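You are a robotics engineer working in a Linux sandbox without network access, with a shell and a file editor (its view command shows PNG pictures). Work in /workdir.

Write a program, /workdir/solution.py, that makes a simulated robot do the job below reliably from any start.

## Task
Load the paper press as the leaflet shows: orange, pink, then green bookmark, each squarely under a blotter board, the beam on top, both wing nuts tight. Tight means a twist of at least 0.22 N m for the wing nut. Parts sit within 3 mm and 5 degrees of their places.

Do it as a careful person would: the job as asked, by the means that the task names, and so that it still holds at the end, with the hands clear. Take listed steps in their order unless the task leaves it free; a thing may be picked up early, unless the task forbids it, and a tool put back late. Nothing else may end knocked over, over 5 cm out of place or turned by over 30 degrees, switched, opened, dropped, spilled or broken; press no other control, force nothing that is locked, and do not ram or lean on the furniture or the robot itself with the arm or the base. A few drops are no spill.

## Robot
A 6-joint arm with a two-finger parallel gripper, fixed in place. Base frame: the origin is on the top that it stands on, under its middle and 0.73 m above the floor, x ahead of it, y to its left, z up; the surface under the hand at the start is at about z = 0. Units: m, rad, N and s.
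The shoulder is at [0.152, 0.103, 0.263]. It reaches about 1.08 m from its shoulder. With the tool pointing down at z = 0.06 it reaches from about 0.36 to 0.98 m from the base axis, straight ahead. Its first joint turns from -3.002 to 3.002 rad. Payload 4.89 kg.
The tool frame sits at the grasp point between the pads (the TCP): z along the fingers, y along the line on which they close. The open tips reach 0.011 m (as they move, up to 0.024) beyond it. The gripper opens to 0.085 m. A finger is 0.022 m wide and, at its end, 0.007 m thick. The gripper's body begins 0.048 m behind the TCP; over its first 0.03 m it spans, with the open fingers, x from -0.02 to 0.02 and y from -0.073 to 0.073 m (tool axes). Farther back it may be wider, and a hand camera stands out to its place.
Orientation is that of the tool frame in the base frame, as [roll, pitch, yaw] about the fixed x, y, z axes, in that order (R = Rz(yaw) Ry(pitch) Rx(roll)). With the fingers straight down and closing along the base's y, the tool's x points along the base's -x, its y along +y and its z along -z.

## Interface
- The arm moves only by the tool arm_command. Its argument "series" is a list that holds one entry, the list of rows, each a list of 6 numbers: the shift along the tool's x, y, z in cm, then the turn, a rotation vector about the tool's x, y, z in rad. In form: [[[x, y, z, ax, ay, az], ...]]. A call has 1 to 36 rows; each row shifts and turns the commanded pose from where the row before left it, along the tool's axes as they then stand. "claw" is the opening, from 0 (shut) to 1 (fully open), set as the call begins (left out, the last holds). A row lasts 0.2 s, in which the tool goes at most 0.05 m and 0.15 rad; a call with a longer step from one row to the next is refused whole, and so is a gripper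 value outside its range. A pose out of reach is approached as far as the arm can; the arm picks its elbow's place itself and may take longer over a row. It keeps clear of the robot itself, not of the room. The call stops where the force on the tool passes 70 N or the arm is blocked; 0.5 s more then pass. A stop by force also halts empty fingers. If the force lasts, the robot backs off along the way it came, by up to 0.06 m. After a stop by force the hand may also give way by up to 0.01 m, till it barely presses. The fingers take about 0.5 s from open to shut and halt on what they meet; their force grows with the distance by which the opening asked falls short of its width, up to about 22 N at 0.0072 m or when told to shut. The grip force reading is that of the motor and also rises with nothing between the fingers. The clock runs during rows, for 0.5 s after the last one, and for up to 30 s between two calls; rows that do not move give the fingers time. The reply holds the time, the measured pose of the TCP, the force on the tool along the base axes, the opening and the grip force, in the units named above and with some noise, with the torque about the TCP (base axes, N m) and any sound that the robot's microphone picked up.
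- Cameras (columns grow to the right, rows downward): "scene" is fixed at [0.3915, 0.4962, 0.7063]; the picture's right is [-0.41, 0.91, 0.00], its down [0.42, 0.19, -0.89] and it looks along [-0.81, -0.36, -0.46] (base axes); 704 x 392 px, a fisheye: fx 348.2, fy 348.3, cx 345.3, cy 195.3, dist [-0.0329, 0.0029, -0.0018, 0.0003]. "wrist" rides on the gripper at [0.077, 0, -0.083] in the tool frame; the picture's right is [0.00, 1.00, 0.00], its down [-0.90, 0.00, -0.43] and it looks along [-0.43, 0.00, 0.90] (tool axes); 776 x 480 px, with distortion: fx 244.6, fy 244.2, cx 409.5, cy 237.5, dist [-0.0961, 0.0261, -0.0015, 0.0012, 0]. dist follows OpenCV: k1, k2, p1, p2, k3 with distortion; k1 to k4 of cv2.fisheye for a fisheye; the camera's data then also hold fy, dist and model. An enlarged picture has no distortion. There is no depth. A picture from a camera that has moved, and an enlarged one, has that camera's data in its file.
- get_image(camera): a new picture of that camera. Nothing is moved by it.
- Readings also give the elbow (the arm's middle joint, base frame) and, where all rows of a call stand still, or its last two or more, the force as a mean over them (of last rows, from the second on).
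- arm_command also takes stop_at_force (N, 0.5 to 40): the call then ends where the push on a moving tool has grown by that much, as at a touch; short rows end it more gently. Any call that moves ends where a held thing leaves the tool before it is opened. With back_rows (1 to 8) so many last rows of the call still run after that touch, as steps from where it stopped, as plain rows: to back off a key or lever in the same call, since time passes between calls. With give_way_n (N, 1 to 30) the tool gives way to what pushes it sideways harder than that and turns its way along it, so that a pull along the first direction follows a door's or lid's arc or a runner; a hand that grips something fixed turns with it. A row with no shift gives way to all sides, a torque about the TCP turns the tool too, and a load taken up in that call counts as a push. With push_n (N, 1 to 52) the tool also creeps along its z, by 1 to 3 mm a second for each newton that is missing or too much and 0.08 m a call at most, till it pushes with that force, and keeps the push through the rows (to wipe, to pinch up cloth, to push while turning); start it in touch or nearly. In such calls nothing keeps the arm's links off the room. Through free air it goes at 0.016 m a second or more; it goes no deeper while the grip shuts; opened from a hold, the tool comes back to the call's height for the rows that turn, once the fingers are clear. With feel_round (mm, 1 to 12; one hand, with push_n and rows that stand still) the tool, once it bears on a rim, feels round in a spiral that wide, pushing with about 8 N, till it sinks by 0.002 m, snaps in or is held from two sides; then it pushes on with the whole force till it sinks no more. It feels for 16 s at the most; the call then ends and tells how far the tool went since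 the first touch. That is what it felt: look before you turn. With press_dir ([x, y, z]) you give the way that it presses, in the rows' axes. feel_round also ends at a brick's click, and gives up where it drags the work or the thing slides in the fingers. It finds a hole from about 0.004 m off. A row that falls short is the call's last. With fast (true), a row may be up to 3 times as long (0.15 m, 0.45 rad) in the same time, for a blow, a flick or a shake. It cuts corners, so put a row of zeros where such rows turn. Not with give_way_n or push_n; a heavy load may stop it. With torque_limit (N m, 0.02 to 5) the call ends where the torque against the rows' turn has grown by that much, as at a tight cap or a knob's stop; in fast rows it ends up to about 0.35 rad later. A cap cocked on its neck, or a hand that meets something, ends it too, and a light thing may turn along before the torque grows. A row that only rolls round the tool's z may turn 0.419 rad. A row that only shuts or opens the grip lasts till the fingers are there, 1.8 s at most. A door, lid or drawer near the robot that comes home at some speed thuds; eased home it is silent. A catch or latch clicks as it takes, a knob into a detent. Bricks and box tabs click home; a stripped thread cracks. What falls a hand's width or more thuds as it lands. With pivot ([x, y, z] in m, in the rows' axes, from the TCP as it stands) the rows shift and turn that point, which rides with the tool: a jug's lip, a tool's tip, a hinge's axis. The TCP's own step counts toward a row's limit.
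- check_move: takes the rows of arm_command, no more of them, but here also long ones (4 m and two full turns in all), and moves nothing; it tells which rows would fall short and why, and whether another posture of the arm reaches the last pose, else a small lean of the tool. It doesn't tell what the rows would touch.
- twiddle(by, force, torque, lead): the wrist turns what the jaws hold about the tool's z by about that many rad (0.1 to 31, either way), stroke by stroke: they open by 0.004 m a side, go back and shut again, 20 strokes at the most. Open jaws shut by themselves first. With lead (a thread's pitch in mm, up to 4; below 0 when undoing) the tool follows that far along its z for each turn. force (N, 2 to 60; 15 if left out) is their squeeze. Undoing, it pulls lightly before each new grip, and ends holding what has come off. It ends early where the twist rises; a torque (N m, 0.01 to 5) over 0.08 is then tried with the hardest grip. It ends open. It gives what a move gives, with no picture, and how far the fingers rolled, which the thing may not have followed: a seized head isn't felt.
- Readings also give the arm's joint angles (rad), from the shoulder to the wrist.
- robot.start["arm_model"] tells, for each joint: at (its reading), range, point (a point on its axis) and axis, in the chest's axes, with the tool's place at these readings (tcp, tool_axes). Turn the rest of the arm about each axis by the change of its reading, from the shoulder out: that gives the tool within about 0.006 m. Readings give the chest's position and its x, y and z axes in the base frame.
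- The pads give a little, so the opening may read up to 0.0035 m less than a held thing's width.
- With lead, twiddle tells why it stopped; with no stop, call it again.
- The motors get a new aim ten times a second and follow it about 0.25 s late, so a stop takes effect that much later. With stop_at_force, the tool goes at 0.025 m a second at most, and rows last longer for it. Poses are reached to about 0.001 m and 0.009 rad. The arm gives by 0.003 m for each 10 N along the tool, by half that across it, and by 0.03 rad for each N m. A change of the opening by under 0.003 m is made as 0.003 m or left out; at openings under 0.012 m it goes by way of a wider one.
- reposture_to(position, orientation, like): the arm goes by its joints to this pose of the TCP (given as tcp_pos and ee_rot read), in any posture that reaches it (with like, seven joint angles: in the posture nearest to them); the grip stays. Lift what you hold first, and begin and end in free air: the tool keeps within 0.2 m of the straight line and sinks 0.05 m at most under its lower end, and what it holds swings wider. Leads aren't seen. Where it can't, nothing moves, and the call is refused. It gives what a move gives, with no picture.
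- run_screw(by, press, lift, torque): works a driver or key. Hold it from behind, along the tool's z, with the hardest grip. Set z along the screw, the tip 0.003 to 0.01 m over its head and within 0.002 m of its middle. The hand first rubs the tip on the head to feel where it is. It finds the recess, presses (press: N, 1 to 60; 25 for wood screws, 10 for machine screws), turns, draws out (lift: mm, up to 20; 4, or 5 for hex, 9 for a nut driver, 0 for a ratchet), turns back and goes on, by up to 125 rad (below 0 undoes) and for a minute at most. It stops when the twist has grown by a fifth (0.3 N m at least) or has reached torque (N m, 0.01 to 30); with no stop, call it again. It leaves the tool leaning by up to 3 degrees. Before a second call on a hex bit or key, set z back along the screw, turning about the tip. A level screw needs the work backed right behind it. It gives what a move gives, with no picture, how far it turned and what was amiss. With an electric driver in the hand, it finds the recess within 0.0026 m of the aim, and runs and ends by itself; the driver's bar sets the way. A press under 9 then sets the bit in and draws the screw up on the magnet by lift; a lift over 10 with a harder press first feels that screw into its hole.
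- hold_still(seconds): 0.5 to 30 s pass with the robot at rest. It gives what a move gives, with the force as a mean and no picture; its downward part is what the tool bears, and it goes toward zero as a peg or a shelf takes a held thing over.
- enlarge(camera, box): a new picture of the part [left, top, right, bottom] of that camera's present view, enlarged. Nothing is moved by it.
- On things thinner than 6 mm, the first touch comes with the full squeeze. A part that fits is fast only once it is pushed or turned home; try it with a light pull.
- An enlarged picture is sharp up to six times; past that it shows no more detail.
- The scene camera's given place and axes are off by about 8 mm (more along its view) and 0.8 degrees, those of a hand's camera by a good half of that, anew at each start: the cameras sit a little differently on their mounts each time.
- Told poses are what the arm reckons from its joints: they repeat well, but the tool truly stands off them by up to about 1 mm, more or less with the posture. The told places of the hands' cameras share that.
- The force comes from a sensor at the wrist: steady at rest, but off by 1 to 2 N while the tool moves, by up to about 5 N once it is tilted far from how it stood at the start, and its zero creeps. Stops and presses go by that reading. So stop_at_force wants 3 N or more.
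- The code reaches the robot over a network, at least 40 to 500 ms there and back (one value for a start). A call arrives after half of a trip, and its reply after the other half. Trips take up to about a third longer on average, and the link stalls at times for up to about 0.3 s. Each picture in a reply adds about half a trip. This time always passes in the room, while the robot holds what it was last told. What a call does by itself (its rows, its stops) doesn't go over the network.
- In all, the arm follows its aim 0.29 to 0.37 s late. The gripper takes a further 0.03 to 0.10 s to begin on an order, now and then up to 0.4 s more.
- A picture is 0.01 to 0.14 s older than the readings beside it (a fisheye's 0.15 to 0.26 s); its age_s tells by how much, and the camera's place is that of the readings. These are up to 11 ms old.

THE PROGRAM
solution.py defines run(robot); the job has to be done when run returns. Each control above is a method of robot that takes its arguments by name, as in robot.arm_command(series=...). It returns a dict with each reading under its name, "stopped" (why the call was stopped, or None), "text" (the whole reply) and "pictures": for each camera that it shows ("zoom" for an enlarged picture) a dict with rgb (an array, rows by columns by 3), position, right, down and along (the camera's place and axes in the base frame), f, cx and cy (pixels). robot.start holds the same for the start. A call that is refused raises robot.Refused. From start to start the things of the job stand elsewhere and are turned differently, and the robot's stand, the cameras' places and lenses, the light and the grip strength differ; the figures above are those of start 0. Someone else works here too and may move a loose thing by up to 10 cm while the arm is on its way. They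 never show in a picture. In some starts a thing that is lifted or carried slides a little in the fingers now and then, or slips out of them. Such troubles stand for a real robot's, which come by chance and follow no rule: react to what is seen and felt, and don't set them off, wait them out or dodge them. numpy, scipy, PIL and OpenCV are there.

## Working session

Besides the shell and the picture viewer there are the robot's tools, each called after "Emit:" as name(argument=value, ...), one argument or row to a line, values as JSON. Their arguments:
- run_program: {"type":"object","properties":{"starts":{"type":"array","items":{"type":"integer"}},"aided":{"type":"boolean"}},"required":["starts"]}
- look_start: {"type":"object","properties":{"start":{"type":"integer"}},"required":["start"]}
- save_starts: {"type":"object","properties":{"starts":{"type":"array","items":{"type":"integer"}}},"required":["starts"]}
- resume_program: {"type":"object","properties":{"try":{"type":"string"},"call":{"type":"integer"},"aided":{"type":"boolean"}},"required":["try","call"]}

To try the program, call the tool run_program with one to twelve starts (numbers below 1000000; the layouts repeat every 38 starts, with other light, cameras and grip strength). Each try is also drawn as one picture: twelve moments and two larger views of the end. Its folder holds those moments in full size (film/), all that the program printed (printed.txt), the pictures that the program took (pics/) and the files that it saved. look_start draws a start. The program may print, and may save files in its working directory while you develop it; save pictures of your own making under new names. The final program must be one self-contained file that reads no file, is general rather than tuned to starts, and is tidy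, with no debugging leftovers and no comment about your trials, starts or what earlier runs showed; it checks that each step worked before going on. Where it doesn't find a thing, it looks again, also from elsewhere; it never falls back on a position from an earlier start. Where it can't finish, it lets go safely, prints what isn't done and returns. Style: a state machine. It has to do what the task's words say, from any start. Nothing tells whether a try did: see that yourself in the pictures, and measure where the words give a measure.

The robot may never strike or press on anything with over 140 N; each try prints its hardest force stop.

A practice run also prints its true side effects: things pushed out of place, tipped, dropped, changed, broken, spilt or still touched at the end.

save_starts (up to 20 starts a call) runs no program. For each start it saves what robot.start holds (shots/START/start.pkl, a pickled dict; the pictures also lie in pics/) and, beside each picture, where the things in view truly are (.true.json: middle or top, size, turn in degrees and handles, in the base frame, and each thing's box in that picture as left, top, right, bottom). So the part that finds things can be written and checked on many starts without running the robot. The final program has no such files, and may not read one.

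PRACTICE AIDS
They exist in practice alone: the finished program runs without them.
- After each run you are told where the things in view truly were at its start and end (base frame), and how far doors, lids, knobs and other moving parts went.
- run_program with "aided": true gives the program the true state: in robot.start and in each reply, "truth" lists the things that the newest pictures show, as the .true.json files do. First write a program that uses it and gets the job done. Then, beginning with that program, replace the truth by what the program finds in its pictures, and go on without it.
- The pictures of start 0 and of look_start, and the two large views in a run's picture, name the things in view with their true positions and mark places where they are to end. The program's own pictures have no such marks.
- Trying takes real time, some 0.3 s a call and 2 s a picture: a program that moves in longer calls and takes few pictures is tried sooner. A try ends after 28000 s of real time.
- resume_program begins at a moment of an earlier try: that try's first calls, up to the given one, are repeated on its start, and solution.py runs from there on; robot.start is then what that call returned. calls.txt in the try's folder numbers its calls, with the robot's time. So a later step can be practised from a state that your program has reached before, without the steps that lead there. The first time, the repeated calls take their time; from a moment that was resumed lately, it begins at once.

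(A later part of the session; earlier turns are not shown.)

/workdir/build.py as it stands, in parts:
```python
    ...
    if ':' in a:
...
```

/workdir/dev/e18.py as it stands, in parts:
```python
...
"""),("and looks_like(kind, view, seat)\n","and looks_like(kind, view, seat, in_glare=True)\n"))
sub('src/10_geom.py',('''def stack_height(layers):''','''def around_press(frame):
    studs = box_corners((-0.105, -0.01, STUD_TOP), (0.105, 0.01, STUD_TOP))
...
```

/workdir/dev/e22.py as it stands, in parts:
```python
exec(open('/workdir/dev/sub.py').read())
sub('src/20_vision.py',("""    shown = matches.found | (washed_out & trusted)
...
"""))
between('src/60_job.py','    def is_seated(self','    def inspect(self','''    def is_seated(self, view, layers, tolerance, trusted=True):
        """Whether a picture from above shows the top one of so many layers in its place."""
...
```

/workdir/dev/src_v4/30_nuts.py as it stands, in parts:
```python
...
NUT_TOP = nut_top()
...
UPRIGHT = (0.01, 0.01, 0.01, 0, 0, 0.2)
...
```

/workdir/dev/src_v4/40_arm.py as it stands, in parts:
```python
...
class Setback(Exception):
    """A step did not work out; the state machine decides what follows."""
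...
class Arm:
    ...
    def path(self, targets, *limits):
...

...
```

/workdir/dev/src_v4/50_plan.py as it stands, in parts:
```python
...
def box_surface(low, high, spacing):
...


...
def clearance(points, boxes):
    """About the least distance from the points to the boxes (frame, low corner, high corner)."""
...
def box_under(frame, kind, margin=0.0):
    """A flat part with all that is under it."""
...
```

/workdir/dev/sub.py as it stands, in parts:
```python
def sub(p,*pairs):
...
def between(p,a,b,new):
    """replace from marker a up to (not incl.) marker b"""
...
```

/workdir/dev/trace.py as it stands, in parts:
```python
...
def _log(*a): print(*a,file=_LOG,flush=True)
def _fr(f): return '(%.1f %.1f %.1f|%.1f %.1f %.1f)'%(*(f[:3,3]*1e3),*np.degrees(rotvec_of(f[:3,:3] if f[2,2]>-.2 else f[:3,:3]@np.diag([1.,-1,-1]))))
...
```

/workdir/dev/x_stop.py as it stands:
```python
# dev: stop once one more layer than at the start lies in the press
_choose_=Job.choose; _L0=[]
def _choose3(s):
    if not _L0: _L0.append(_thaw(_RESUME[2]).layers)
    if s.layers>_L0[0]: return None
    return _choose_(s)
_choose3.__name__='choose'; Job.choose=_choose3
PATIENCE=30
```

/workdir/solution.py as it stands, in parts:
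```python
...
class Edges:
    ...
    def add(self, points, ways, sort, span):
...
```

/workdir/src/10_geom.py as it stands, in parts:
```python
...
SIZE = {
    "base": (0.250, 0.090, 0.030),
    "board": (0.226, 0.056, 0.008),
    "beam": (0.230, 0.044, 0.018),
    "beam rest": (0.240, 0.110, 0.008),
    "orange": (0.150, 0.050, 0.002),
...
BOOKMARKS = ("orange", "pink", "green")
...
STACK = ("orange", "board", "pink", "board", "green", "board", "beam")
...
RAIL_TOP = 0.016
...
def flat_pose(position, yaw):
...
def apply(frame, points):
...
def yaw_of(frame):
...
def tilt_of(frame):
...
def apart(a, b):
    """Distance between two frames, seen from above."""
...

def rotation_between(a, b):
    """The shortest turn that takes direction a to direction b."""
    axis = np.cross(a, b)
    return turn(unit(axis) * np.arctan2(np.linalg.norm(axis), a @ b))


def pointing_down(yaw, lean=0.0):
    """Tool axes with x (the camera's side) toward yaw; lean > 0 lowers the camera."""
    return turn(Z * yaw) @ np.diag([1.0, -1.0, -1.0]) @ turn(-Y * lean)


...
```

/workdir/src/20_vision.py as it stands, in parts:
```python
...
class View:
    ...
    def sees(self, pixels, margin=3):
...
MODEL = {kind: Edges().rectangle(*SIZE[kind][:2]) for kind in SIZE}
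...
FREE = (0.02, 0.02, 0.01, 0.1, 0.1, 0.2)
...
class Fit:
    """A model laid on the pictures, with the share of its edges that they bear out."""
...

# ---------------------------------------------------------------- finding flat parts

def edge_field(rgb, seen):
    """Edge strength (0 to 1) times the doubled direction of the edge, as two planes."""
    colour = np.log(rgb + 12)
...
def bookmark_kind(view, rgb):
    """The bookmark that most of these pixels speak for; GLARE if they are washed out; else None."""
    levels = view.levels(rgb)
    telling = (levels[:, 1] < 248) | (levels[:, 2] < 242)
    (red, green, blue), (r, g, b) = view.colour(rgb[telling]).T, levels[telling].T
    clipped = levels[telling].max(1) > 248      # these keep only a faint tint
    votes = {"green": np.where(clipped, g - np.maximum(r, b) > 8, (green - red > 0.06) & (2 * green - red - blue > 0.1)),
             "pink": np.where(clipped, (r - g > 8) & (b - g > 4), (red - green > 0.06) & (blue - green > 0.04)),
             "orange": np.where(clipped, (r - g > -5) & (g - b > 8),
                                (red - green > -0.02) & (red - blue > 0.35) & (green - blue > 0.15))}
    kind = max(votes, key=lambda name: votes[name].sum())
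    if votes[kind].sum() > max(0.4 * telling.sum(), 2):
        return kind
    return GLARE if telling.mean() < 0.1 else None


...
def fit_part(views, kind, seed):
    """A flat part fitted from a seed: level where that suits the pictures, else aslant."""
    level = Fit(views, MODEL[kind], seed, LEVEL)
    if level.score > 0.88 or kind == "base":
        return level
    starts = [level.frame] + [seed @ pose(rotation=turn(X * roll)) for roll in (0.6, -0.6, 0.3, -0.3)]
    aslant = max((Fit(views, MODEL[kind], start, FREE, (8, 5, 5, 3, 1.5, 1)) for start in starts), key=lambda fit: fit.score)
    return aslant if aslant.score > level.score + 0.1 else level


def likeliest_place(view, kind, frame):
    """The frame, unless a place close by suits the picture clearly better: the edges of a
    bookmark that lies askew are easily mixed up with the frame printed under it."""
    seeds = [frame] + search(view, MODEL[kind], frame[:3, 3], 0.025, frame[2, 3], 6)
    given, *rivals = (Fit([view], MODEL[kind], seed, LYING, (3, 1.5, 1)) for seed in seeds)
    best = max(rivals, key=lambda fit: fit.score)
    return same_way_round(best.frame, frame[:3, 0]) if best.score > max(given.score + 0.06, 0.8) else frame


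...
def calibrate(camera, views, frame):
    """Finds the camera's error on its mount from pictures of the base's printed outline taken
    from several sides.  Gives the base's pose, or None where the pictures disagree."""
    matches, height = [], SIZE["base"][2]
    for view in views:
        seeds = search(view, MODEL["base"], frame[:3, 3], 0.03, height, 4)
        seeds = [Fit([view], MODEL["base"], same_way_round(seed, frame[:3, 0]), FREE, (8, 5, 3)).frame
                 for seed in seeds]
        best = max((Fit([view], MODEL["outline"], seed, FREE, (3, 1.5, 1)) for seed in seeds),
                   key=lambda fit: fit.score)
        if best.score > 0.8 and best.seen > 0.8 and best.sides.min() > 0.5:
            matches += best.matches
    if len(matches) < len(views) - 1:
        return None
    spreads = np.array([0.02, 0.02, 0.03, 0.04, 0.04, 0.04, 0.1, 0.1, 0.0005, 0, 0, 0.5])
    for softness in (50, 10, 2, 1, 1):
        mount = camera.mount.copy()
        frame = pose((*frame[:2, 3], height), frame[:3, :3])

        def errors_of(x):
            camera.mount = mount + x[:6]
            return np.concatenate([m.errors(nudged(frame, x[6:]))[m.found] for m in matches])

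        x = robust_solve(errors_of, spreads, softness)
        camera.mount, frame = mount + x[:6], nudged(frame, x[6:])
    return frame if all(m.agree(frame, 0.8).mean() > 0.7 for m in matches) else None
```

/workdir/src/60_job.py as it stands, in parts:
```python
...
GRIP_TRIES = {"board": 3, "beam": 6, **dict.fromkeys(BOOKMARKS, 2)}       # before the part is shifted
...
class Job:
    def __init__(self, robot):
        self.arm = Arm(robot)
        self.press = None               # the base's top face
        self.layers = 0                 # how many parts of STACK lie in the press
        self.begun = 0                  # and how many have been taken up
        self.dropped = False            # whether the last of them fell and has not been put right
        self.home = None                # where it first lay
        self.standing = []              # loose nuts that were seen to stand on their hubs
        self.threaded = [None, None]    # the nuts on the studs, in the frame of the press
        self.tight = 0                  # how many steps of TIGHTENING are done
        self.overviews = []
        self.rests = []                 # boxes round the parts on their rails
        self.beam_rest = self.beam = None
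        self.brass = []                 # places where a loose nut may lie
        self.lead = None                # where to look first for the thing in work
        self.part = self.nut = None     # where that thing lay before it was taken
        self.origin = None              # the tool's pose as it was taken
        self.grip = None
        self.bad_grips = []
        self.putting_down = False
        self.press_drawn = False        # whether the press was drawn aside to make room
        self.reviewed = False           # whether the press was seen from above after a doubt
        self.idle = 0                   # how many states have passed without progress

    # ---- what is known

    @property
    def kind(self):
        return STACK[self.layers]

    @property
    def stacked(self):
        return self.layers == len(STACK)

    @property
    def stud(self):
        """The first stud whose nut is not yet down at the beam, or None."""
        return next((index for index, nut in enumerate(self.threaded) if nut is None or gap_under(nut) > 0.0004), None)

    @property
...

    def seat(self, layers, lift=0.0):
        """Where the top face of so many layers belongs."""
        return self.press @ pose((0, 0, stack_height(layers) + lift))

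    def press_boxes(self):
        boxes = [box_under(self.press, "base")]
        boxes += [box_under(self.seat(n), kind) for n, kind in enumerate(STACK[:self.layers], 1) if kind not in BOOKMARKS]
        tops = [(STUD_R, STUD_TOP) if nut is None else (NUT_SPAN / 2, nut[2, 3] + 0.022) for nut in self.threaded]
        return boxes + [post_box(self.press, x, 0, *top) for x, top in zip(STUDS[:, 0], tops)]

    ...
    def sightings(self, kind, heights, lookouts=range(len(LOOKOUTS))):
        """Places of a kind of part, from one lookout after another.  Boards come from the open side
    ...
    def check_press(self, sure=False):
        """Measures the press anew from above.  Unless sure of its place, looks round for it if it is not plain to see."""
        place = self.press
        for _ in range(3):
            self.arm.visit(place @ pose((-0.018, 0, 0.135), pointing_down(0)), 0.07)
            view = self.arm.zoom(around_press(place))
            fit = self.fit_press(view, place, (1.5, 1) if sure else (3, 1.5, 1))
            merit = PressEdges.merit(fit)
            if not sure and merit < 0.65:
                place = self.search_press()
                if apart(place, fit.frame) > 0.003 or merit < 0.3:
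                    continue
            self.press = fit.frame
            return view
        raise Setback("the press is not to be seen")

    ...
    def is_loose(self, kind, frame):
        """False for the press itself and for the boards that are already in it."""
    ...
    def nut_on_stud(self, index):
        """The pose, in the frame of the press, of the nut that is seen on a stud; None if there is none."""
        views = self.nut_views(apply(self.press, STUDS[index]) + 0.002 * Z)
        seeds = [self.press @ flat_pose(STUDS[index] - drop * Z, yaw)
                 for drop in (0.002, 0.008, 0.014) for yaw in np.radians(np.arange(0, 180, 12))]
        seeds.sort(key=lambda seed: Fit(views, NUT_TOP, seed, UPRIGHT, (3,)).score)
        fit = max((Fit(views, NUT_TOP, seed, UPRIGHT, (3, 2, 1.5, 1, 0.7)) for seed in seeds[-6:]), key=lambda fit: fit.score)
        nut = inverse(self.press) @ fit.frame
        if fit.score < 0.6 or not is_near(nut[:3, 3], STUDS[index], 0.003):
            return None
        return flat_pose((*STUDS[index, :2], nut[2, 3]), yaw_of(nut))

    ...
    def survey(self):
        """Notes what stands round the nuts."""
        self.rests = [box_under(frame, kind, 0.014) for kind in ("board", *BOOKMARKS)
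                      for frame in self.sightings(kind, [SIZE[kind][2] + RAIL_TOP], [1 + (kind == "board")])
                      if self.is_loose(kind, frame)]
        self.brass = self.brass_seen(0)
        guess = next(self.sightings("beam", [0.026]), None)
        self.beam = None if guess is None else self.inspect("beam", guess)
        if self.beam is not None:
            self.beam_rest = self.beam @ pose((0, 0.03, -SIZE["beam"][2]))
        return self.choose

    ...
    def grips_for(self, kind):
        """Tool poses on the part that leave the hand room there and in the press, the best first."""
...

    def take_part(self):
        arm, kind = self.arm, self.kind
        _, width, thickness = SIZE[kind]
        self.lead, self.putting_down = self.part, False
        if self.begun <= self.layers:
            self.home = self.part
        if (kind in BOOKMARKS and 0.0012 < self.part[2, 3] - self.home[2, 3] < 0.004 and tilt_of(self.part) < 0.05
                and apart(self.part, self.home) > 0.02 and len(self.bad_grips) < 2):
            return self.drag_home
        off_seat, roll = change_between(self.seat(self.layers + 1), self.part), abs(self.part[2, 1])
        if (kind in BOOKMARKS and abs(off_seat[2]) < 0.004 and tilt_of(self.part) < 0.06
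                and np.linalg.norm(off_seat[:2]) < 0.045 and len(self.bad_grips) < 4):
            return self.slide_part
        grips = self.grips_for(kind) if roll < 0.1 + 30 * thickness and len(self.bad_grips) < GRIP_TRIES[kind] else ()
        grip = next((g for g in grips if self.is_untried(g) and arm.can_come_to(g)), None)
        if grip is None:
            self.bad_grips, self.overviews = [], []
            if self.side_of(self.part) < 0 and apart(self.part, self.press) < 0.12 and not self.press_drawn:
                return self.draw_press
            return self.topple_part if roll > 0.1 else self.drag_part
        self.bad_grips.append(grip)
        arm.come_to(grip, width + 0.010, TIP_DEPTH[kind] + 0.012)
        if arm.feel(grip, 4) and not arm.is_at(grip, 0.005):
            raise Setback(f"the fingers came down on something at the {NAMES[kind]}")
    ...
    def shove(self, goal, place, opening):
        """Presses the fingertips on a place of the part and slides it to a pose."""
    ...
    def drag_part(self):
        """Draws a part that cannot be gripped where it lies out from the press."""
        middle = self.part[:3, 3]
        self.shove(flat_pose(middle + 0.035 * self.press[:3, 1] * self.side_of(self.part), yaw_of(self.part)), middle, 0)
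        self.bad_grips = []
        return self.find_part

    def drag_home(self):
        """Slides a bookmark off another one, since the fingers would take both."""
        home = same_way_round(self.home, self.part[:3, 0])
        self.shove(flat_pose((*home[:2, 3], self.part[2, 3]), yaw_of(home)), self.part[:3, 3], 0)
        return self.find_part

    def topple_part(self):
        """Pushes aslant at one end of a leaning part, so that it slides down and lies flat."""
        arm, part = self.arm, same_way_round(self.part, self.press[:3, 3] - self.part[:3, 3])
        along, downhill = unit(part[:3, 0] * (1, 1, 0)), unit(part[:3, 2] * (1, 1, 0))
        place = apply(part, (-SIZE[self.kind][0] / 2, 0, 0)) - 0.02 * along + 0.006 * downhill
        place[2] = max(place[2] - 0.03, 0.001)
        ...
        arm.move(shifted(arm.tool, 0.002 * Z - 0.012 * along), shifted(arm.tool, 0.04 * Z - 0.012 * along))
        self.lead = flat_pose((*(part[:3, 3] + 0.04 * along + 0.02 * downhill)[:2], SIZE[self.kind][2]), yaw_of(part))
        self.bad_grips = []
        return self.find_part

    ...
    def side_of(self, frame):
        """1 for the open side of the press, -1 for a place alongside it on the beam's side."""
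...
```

```bash
cd /workdir && cat > dev/e23.py <<'EOF'
import sys; sys.path.insert(0,'/workdir/dev')
from sub import *
J='src/60_job.py'
sub(J,
("        self.home = None                # where it first lay\n",""),
("        self.rests = []                 # boxes round the parts on their rails\n",
 "        self.supply = []                # the kinds and poses of the parts on their rails\n"),
('''        if self.begun <= self.layers:
            self.home = self.part
        if (kind in BOOKMARKS and 0.0012 < self.part[2, 3] - self.home[2, 3] < 0.004 and tilt_of(self.part) < 0.05
                and apart(self.part, self.home) > 0.02 and len(self.bad_grips) < 2):
            return self.drag_home
''',''),
('''        self.rests = [box_under(frame, kind, 0.014) for kind in ("board", *BOOKMARKS)
                      for frame in self.sightings(kind, [SIZE[kind][2] + RAIL_TOP], [1 + (kind == "board")])
                      if self.is_loose(kind, frame)]
''','''        self.supply = [(kind, frame) for kind in ("board", *BOOKMARKS)
                       for frame in self.sightings(kind, [SIZE[kind][2] + RAIL_TOP], [1 + (kind == "board")])
                       if self.is_loose(kind, frame)]
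'''),
('''    def seat(self, layers, lift=0.0):
''','''    @property
    def rests(self):
        return [box_under(frame, kind, 0.014) for kind, frame in self.supply]

    def seat(self, layers, lift=0.0):
'''),
('''        grips = self.grips_for(kind) if roll < 0.1 + 30 * thickness and len(self.bad_grips) < GRIP_TRIES[kind] else ()
''','''        grips = self.grips_for(kind) if roll < 0.1 + 30 * thickness and len(self.bad_grips) < GRIP_TRIES[kind] else ()
        grips = sorted(grips, key=self.takes_two)
'''),
('''    def take_part(self):
''','''    def takes_two(self, grip):
        """Whether a grip would also take a bookmark that waits under the wanted one."""
        waiting = [box_under(frame, kind) for kind, frame in self.supply
                   if kind in BOOKMARKS and kind in STACK[self.layers + 1:]]
        return clearance(apply(grip, box_surface((-0.014, -0.025, 0.02), (0.014, 0.025, 0.03), 0.007)), waiting) < 0

    def take_part(self):
'''),
)
between(J,'    def drag_home(self):','    def topple_part(self):','')
EOF
python dev/e23.py && cat > dev/x_sup.py <<'EOF'
# dev: old resume states have rests in place of supply
_thaw0=_thaw
def _thaw(o):
    x=_thaw0(o)
    if isinstance(x,Job) and 'rests' in x.__dict__:
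        r=x.__dict__.pop('rests'); bm=sorted([b for b in r if b[2][0]<0.1],key=lambda b:b[0][0,3])
        x.supply=[('board',b[0]) for b in r if b[2][0]>0.1]+[(k,b[0]) for k,b in zip(('green','orange','pink'),bm)]
        _log([(k,_fr(f)) for k,f in x.supply])
    return x
EOF
python build.py 044_start123:175 dev/trace.py dev/x_sup.py dev/x_stop.py
```

```text
resume (175, 'recover')
2039 lines
```

Emit:
resume_program(
  try="044_start123",
  call=175,
  aided=true,
)

```text
start 123: the program ran to its end; ended at 329 s after 42 calls; force stops 0; side effects: none; picture: runs/046_start123/film.png
truly, at the start (base frame, m): press base middle [0.245, -0.53, 0.046], turned -90.0 degrees; orange bookmark middle [0.289, -0.285, 0.017], turned -87.0 degrees; blotter board middle [0.238, -0.793, 0.02], turned -96.0 degrees; pink bookmark middle [0.371, -0.28, 0.017], turned -87.0 degrees; blotter board middle [0.319, -0.802, 0.02], turned -96.0 degrees; green bookmark middle [0.207, -0.289, 0.017], turned -87.0 degrees; blotter board middle [0.401, -0.811, 0.02], turned -96.0 degrees; press beam middle [0.417, -0.508, 0.017], turned -87.0 degrees; wing nut middle [0.137, -0.475, 0.009], turned -80.0 degrees; wing nut middle [0.325, -0.525, 0.009], turned 121.0 degrees; beam rest middle [0.387, -0.51, 0.008], turned -87.0 degrees; press leaflet middle [0.565, -0.518, 0.133], turned -91.0 degrees; bookmark rest middle [0.289, -0.285, 0.008], turned -87.0 degrees; blotter rest middle [0.319, -0.802, 0.008], turned -96.0 degrees
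truly, at the end (base frame, m): press base middle [0.245, -0.53, 0.046], turned -90.0 degrees; blotter board middle [0.244, -0.53, 0.036], turned -90.0 degrees; pink bookmark middle [0.245, -0.53, 0.041], turned -90.0 degrees; blotter board middle [0.319, -0.802, 0.02], turned -96.0 degrees; green bookmark middle [0.207, -0.289, 0.017], turned -87.0 degrees; blotter board middle [0.401, -0.811, 0.02], turned -96.0 degrees; press beam middle [0.421, -0.508, 0.017], turned -87.0 degrees; wing nut middle [0.06, -0.524, 0.011], turned -167.0 degrees; wing nut middle [0.059, -0.608, 0.011], turned 160.0 degrees; beam rest middle [0.391, -0.51, 0.008], turned -87.0 degrees; blotter rest middle [0.319, -0.802, 0.008], turned -96.0 degrees; bookmark rest middle [0.289, -0.285, 0.008], turned -87.0 degrees; press leaflet middle [0.565, -0.518, 0.133], turned -91.0 degrees
```

```bash
cd /workdir && cat src/30_nuts.py; python build.py; awk 'length>120{print FILENAME": "FNR": "length}' src/*.py; python - <<'EOF'
import re,ast
s=open('/workdir/solution.py').read()
t=ast.parse(s)
names=set()
for n in ast.walk(t):
    if isinstance(n,(ast.FunctionDef,ast.ClassDef)): names.add(n.name)
    if isinstance(n,ast.Assign):
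        for x in n.targets:
            for y in ast.walk(x):
                if isinstance(y,ast.Name): names.add(y.id)
                if isinstance(y,ast.Attribute): names.add(y.attr)
    if isinstance(n,ast.Import):
        for a in n.names: names.add(a.name)
print([n for n in names if len(re.findall(r'\b'+n+r'\b',s))<2])
EOF
python -m pyflakes solution.py 2>&1 | head
```

```text
# ---------------------------------------------------------------- finding wing nuts

def nut_pieces():
    """The corners of the nut's three convex pieces: the hub and the two wings."""
    angles = np.arange(28) * np.pi / 14
    hub = [(r * np.cos(a), r * np.sin(a), z) for a in angles for r, z in ((HUB_R, 0), (HUB_R - 0.0003, HUB_H))]
    wings = [[(side * x, y, z) for x, z in WING for y in (-WING_T / 2, WING_T / 2)] for side in (-1, 1)]
    return [np.array(piece) for piece in (hub, *wings)]


NUT_PIECES = nut_pieces()
NUT_POINTS = np.vstack(NUT_PIECES)


class NutOutline:
    """The edge model of a nut: its silhouette, which depends on the view."""

    @staticmethod
    def seen_in(view, frame):
        scale = view.focal[0] * MM / apply(inverse(view.frame), frame[:3, 3])[2]
        corners = [view.project(apply(frame, piece)).astype(np.float32) for piece in NUT_PIECES]
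        orders = [cv2.convexHull(c, returnPoints=False).ravel() for c in corners]
        points, normals, groups = [], [], []
        for k, (piece, flat, order) in enumerate(zip(NUT_PIECES, corners, orders)):
            ring = np.append(order, order[0])
            runs = np.diff(flat[ring], axis=0)
            ends = np.append(0, np.cumsum(np.linalg.norm(runs, axis=1)))
            for at in np.arange(0.3 * scale, ends[-1], 1.2 * scale):
                i = np.searchsorted(ends, at) - 1
                share = (at - ends[i]) / (ends[i + 1] - ends[i])
                pixel = flat[ring[i]] + share * runs[i]
                if all(cv2.pointPolygonTest(corners[j][orders[j]], tuple(map(float, pixel)), True) < -0.7 * scale
                       for j in range(3) if j != k):
                    normal = unit(runs[i][::-1] * (1, -1))
                    points.append(piece[ring[i]] * (1 - share) + piece[ring[i + 1]] * share)
                    normals.append(normal * np.sign(normal @ (pixel - flat.mean(0))))
                    groups.append(k)
        points, normals = np.array(points), np.array(normals)
        return (points, view.project(apply(frame, points)), normals, np.full(len(points), scale),
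                0.3 * scale * normals[:, ::-1] * (1, -1), np.full(len(points), STEP), np.array(groups))


def nut_top():
    """The edges of an upright nut that show from above: the hub's rim, the hole, the wings' ridges."""
    model = Edges()
    for start in (35, 215):
        rays = rays_at(np.radians(start + np.linspace(0, 110, 8)))
        model.add(0.0089 * rays + HUB_H * Z, rays, STEP, 0.4)
    rays = rays_at(np.arange(14) * np.pi / 7)
    model.add(0.0042 * rays + HUB_H * Z, -rays, STEP, 0.3)
    ridge = MM * np.array([(12.5, 21.5), (14, 22), (15.5, 22), (17, 22), (18.5, 21.4)])
    for end, side in itertools.product((-1, 1), repeat=2):
        model.add([(end * x, side * 0.0017, z) for x, z in ridge], [side * Y] * len(ridge), STEP, 0.5)
    return model


NUT_TOP = nut_top()


def brass_map(view, scale):
    """How much each pixel looks like a nut (0 to 1): brass, or a small glare beside brass.
    scale gives the pixels for each mm."""
    rgb = cv2.GaussianBlur(view.rgb, (0, 0), np.clip(0.2 * scale, 0.7, 1.3))
    red, green, blue = np.moveaxis(view.colour(rgb), -1, 0)
    yellow = np.minimum(2 * green - red - blue, 0.6 * (red - blue))
    brass = np.clip((yellow - 0.13) / 0.2, 0, 1) * np.clip((0.62 - (red - green)) / 0.08, 0, 1)
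    brass[view.hidden > 0] = 0
    glare = np.clip((rgb[..., :2].min(2) - 228) / 12, 0, 1) * (rgb[..., 2] <= rgb[..., 0] + 4)
    count, labels, stats, _ = cv2.connectedComponentsWithStats((glare > 0).astype(np.uint8))
    beside = np.bincount(labels[cv2.dilate(brass, np.ones((7, 7))) > 0.3], minlength=count) > 0
    keep = beside & (stats[:, cv2.CC_STAT_AREA] < 520 * scale ** 2)
    return np.maximum(brass, glare * keep[labels]).astype(np.float32)


def brass_spots(view, middle, half, height):
    """Places where the picture shows a patch of brass of about a nut's size, the best first."""
    scale = view.focal[0] * MM / (view.frame[2, 3] - height)
    _, seen, points = view.from_above(middle, half, height, 0.002)
    brass = cv2.GaussianBlur(brass_map(view, scale), (0, 0), max(scale, 0.5))
    patch = view.sample(brass, view.project(points)) * seen
    area, wider = (4 * cv2.boxFilter(patch, -1, (n, n), normalize=False) for n in (19, 33))      # in square mm
    density = cv2.GaussianBlur(patch, (0, 0), 5)
    merit = np.minimum(area, 400) - 1.5 * (wider - area)
    peaks = (density == cv2.dilate(density, np.ones((15, 15)))) & (area > 60) & (area < 750) & (merit > -150)
    return list(points[peaks][np.argsort(-merit[peaks])][:6])


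class NutView:
    """A close picture reduced to the nut that lies nearest to a place."""

    def __init__(self, view, place):
        self.scale = view.focal[0] * MM / apply(inverse(view.frame), place)[2]
        brass = brass_map(view, self.scale)
        gap = np.ones((int(1.2 * self.scale) | 1,) * 2, np.uint8)
        joined = cv2.morphologyEx((brass > 0.5).astype(np.uint8), cv2.MORPH_CLOSE, gap)
        _, labels, stats, centres = cv2.connectedComponentsWithStats(joined)
        away = np.linalg.norm(centres - view.project(place), axis=1) / self.scale
        area = stats[:, cv2.CC_STAT_AREA] / self.scale ** 2
        merit = np.where((area > 40) & (area < 1300), area.clip(0, 300) - 8 * away, -np.inf)
        merit[0] = -np.inf
        self.valid = np.isfinite(merit.max())
        best = merit.argmax()
        near = (np.linalg.norm(centres - centres[best], axis=1) < 18 * self.scale) & (area > 10) & (area < 1300)
        near[0] = False
        self.mask = near[labels].astype(np.uint8)
        self.view = copy.copy(view)
        self.view.rgb = np.dstack([200 * np.maximum(brass, cv2.erode(joined, np.ones((3, 3))))] * 3)
        self.shrink = min(1.0, 1.5 / self.scale)
        self.small, self.blind = (cv2.resize(m, None, fx=self.shrink, fy=self.shrink, interpolation=cv2.INTER_AREA) > 0
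                                  for m in (self.mask, view.hidden))
        self.centre = np.argwhere(self.mask)[:, ::-1].mean(0) if self.valid else None

    def overlap(self, frame, centred=False):
        """The share of the silhouette of a nut at this pose that matches the picture."""
        drawn = np.zeros(self.small.shape, np.uint8)
        pixels = self.view.project(apply(frame, NUT_POINTS))
        if centred:
            pixels += self.centre - self.view.project(apply(frame, NUT_MIDDLE))
        corners = np.round(((pixels + 0.5) * self.shrink - 0.5) * 16).astype(np.int32)
        for piece in np.split(corners, np.cumsum([len(p) for p in NUT_PIECES])[:-1]):
            cv2.fillConvexPoly(drawn, cv2.convexHull(piece), 1, shift=4)
        drawn = (drawn > 0) & ~self.blind
        return (drawn & self.small).sum() / max((drawn | self.small).sum(), 1)


NUT_FREE = (0.01, 0.01, 0.01, 0.4, 0.4, 0.4)
UPRIGHT = (0.01, 0.01, 0.01, 0, 0, 0.2)


def fit_nut(close, seeds, freedom=NUT_FREE, reaches=(4, 3, 2, 1.5, 1, 0.7)):
    """The best fit of a nut to close pictures from these seeds, or None."""
    views = [c.view for c in close]
    fits = [Fit(views, NutOutline, seed, freedom, reaches) for seed in seeds]
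    for fit in fits:
        fit.overlap = np.mean([c.overlap(fit.frame) for c in close])
    best = max(fits, key=lambda fit: fit.score + fit.overlap)
    return best if best.score > 0.55 and best.overlap > 0.55 else None


def find_nut(views, place):
    """The pose of the nut that two or more close pictures show near a place, however it lies; or None."""
    close = [c for c in (NutView(view, place) for view in views) if c.valid]
    if len(close) < 2:
        return None
    place = place + robust_solve(
        lambda x: np.concatenate([c.view.project(place + x) - c.centre for c in close]), [0.03] * 3, 1e4)

    def likeliest(attitudes, count):
        turns = [turn(Z * yaw) @ turn(X * np.radians(tilt)) @ turn(Z * np.radians(spin))
                 for tilt, spins in attitudes for spin in spins for yaw in np.radians(np.arange(0, 360, 15))]
        guesses = [pose(place - rotation @ NUT_MIDDLE, rotation) for rotation in turns]
        return sorted(guesses, key=lambda guess: sum(c.overlap(guess, centred=True) for c in close))[-count:]

    for guess in likeliest([(0, (0, 7.5))], 8)[::-2]:
        upright = Fit(views, NUT_TOP, guess, UPRIGHT, (3, 2, 1.5, 1, 0.7))
        if upright.score > 0.72:
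            return upright.frame
    fit = fit_nut(close, likeliest([(0, [0]), (30, (0, 45, 90, 135)), (60, (0, 30, 60, 90, 120, 150)), (180, [0]),
                                    (90, (-45, -22, 0, 22, 45, 90)), (120, (-25, 0, 25, 90)), (150, (0, 90))], 8))
    return None if fit is None else fit.frame
1920 lines
src/20_vision.py: 302: 121
src/20_vision.py: 385: 125
src/60_job.py: 80: 122
src/60_job.py: 153: 122
src/60_job.py: 252: 126
src/60_job.py: 430: 121
['rotation_between', 'numpy']
python3.13: No module named pyflakes
```

```bash
cd /workdir && sed -n '302p;385p' src/20_vision.py; sed -n '80p;153p;252p;430p' src/60_job.py; cat > src/00_head.py <<'EOF'
"""Loads the paper press: orange, pink and green bookmark, each under a blotter board, the beam on top,
and both wing nuts screwed on and tightened.

Everything is found with the hand camera, by laying edge models of the parts on its pictures.  The job
is a state machine (class Job): each state does one step, checks it and names the next state.

    find_press -> survey                    find the base, calibrate the camera on it, note what stands round
    find_nut -> take_nut -> park_nut        stand both nuts on their hubs in the open
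    find_part -> take_part -> carry_part -> lay_part -> check_layer         for each of the seven layers
    find_nut -> take_nut -> start_nut -> screw_down -> check_nuts           for each nut
    tighten -> check_nuts -> finish

A step that fails raises a Setback.  Then recover frees the hand, and the job looks again and goes on
from what it sees.  Where it makes no more progress, give_up lets go and prints what is not done.

Units are m, rad and N.  A pose, or frame, is a 4 x 4 matrix in the robot's base frame.
"""
EOF
cat > dev/e24.py <<'EOF'
import sys; sys.path.insert(0,'/workdir/dev')
from sub import *
between('src/10_geom.py','def rotation_between','def pointing_down','')
sub('src/20_vision.py',
('''    votes = {"green": np.where(clipped, g - np.maximum(r, b) > 8, (green - red > 0.06) & (2 * green - red - blue > 0.1)),
''','''    votes = {"green": np.where(clipped, g - np.maximum(r, b) > 8,
                               (green - red > 0.06) & (2 * green - red - blue > 0.1)),
'''),
('''    aslant = max((Fit(views, MODEL[kind], start, FREE, (8, 5, 5, 3, 1.5, 1)) for start in starts), key=lambda fit: fit.score)
''','''    aslant = best_of(Fit(views, MODEL[kind], start, FREE, (8, 5, 5, 3, 1.5, 1)) for start in starts)
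'''),
('''    best = max(rivals, key=lambda fit: fit.score)
''','''    best = best_of(rivals)
'''),
('''        best = max((Fit([view], MODEL["outline"], seed, FREE, (3, 1.5, 1)) for seed in seeds),
                   key=lambda fit: fit.score)
''','''        best = best_of(Fit([view], MODEL["outline"], seed, FREE, (3, 1.5, 1)) for seed in seeds)
'''),
('''

# ---------------------------------------------------------------- finding flat parts
''','''

def best_of(fits):
    return max(fits, key=lambda fit: fit.score)


# ---------------------------------------------------------------- finding flat parts
'''))
sub('src/60_job.py',
('''        boxes += [box_under(self.seat(n), kind) for n, kind in enumerate(STACK[:self.layers], 1) if kind not in BOOKMARKS]
''','''        boxes += [box_under(self.seat(n), kind) for n, kind in enumerate(STACK[:self.layers], 1)
                  if kind not in BOOKMARKS]
'''),
('''"""Measures the press anew from above.  Unless sure of its place, looks round for it if it is not plain to see."""''',
 '''"""Measures the press anew from above.  Unless sure of its place, searches where it is not plain to see."""'''),
('''        fit = max((Fit(views, NUT_TOP, seed, UPRIGHT, (3, 2, 1.5, 1, 0.7)) for seed in seeds[-6:]), key=lambda fit: fit.score)
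''','''        fit = best_of(Fit(views, NUT_TOP, seed, UPRIGHT, (3, 2, 1.5, 1, 0.7)) for seed in seeds[-6:])
'''),
('''        self.lead = flat_pose((*(part[:3, 3] + 0.04 * along + 0.02 * downhill)[:2], SIZE[self.kind][2]), yaw_of(part))
''','''        self.lead = flat_pose((*(part[:3, 3] + 0.04 * along + 0.02 * downhill)[:2], SIZE[self.kind][2]), yaw_of(part))
'''))
EOF
python dev/e24.py; awk 'length>120{print FILENAME": "FNR": "$0}' src/*.py; python build.py dev/trace.py
```

```text
    votes = {"green": np.where(clipped, g - np.maximum(r, b) > 8, (green - red > 0.06) & (2 * green - red - blue > 0.1)),
    aslant = max((Fit(views, MODEL[kind], start, FREE, (8, 5, 5, 3, 1.5, 1)) for start in starts), key=lambda fit: fit.score)
        boxes += [box_under(self.seat(n), kind) for n, kind in enumerate(STACK[:self.layers], 1) if kind not in BOOKMARKS]
        """Measures the press anew from above.  Unless sure of its place, looks round for it if it is not plain to see."""
        fit = max((Fit(views, NUT_TOP, seed, UPRIGHT, (3, 2, 1.5, 1, 0.7)) for seed in seeds[-6:]), key=lambda fit: fit.score)
        self.shove(flat_pose(middle + 0.035 * self.press[:3, 1] * self.side_of(self.part), yaw_of(self.part)), middle, 0)
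src/60_job.py: 431:         self.shove(flat_pose(middle + 0.035 * self.press[:3, 1] * self.side_of(self.part), yaw_of(self.part)), middle, 0)
2031 lines
```

```bash
cd /workdir && python - <<'EOF'
import sys; sys.path.insert(0,'/workdir/dev')
from sub import *
sub('src/60_job.py',('''        middle = self.part[:3, 3]
        self.shove(flat_pose(middle + 0.035 * self.press[:3, 1] * self.side_of(self.part), yaw_of(self.part)), middle, 0)
''','''        middle, outward = self.part[:3, 3], self.press[:3, 1] * self.side_of(self.part)
        self.shove(flat_pose(middle + 0.035 * outward, yaw_of(self.part)), middle, 0)
'''))
EOF
cp -r src dev/src_v5; python build.py dev/trace.py; cat dev/sum.py
```

```text
2031 lines
"""sum.py RUN : states and setbacks of each start of a run"""
import sys,glob,re
for d in sorted(glob.glob('/workdir/runs/%s_*'%sys.argv[1])):
    try: L=open(d+'/log.txt').read().split('\n')
    except: print(d,'no log'); continue
    out=[];last=None
    for i,l in enumerate(L):
        m=re.match(r'== STATE (\w+) at call (\d+)',l)
        if m:
            n=m[1]
            if n=='recover': out.append('\n   !! %s: %s ->'%(m[2],re.sub(r'.*SETBACK ','',L[i-1])[:70]))
            elif n!=last and (len(sys.argv)>2 or n.split('_')[0] in ('find','drag','park','review','finish','put','start','slide','topple','draw','recount')): out.append('%s:%s'%(n.replace('find_','f'),m[2]))
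            last=n
        if l.startswith('DROP'): out.append('\n '+l)
        if 'heard' in l: out.append('[%s@%s]'%(re.search(r'heard: (\w+)',l)[1],l.split()[0]))
        if 'Traceback' in l: out.append('TRACEBACK')
    print(d.split('/')[-1],' '.join(out))
```

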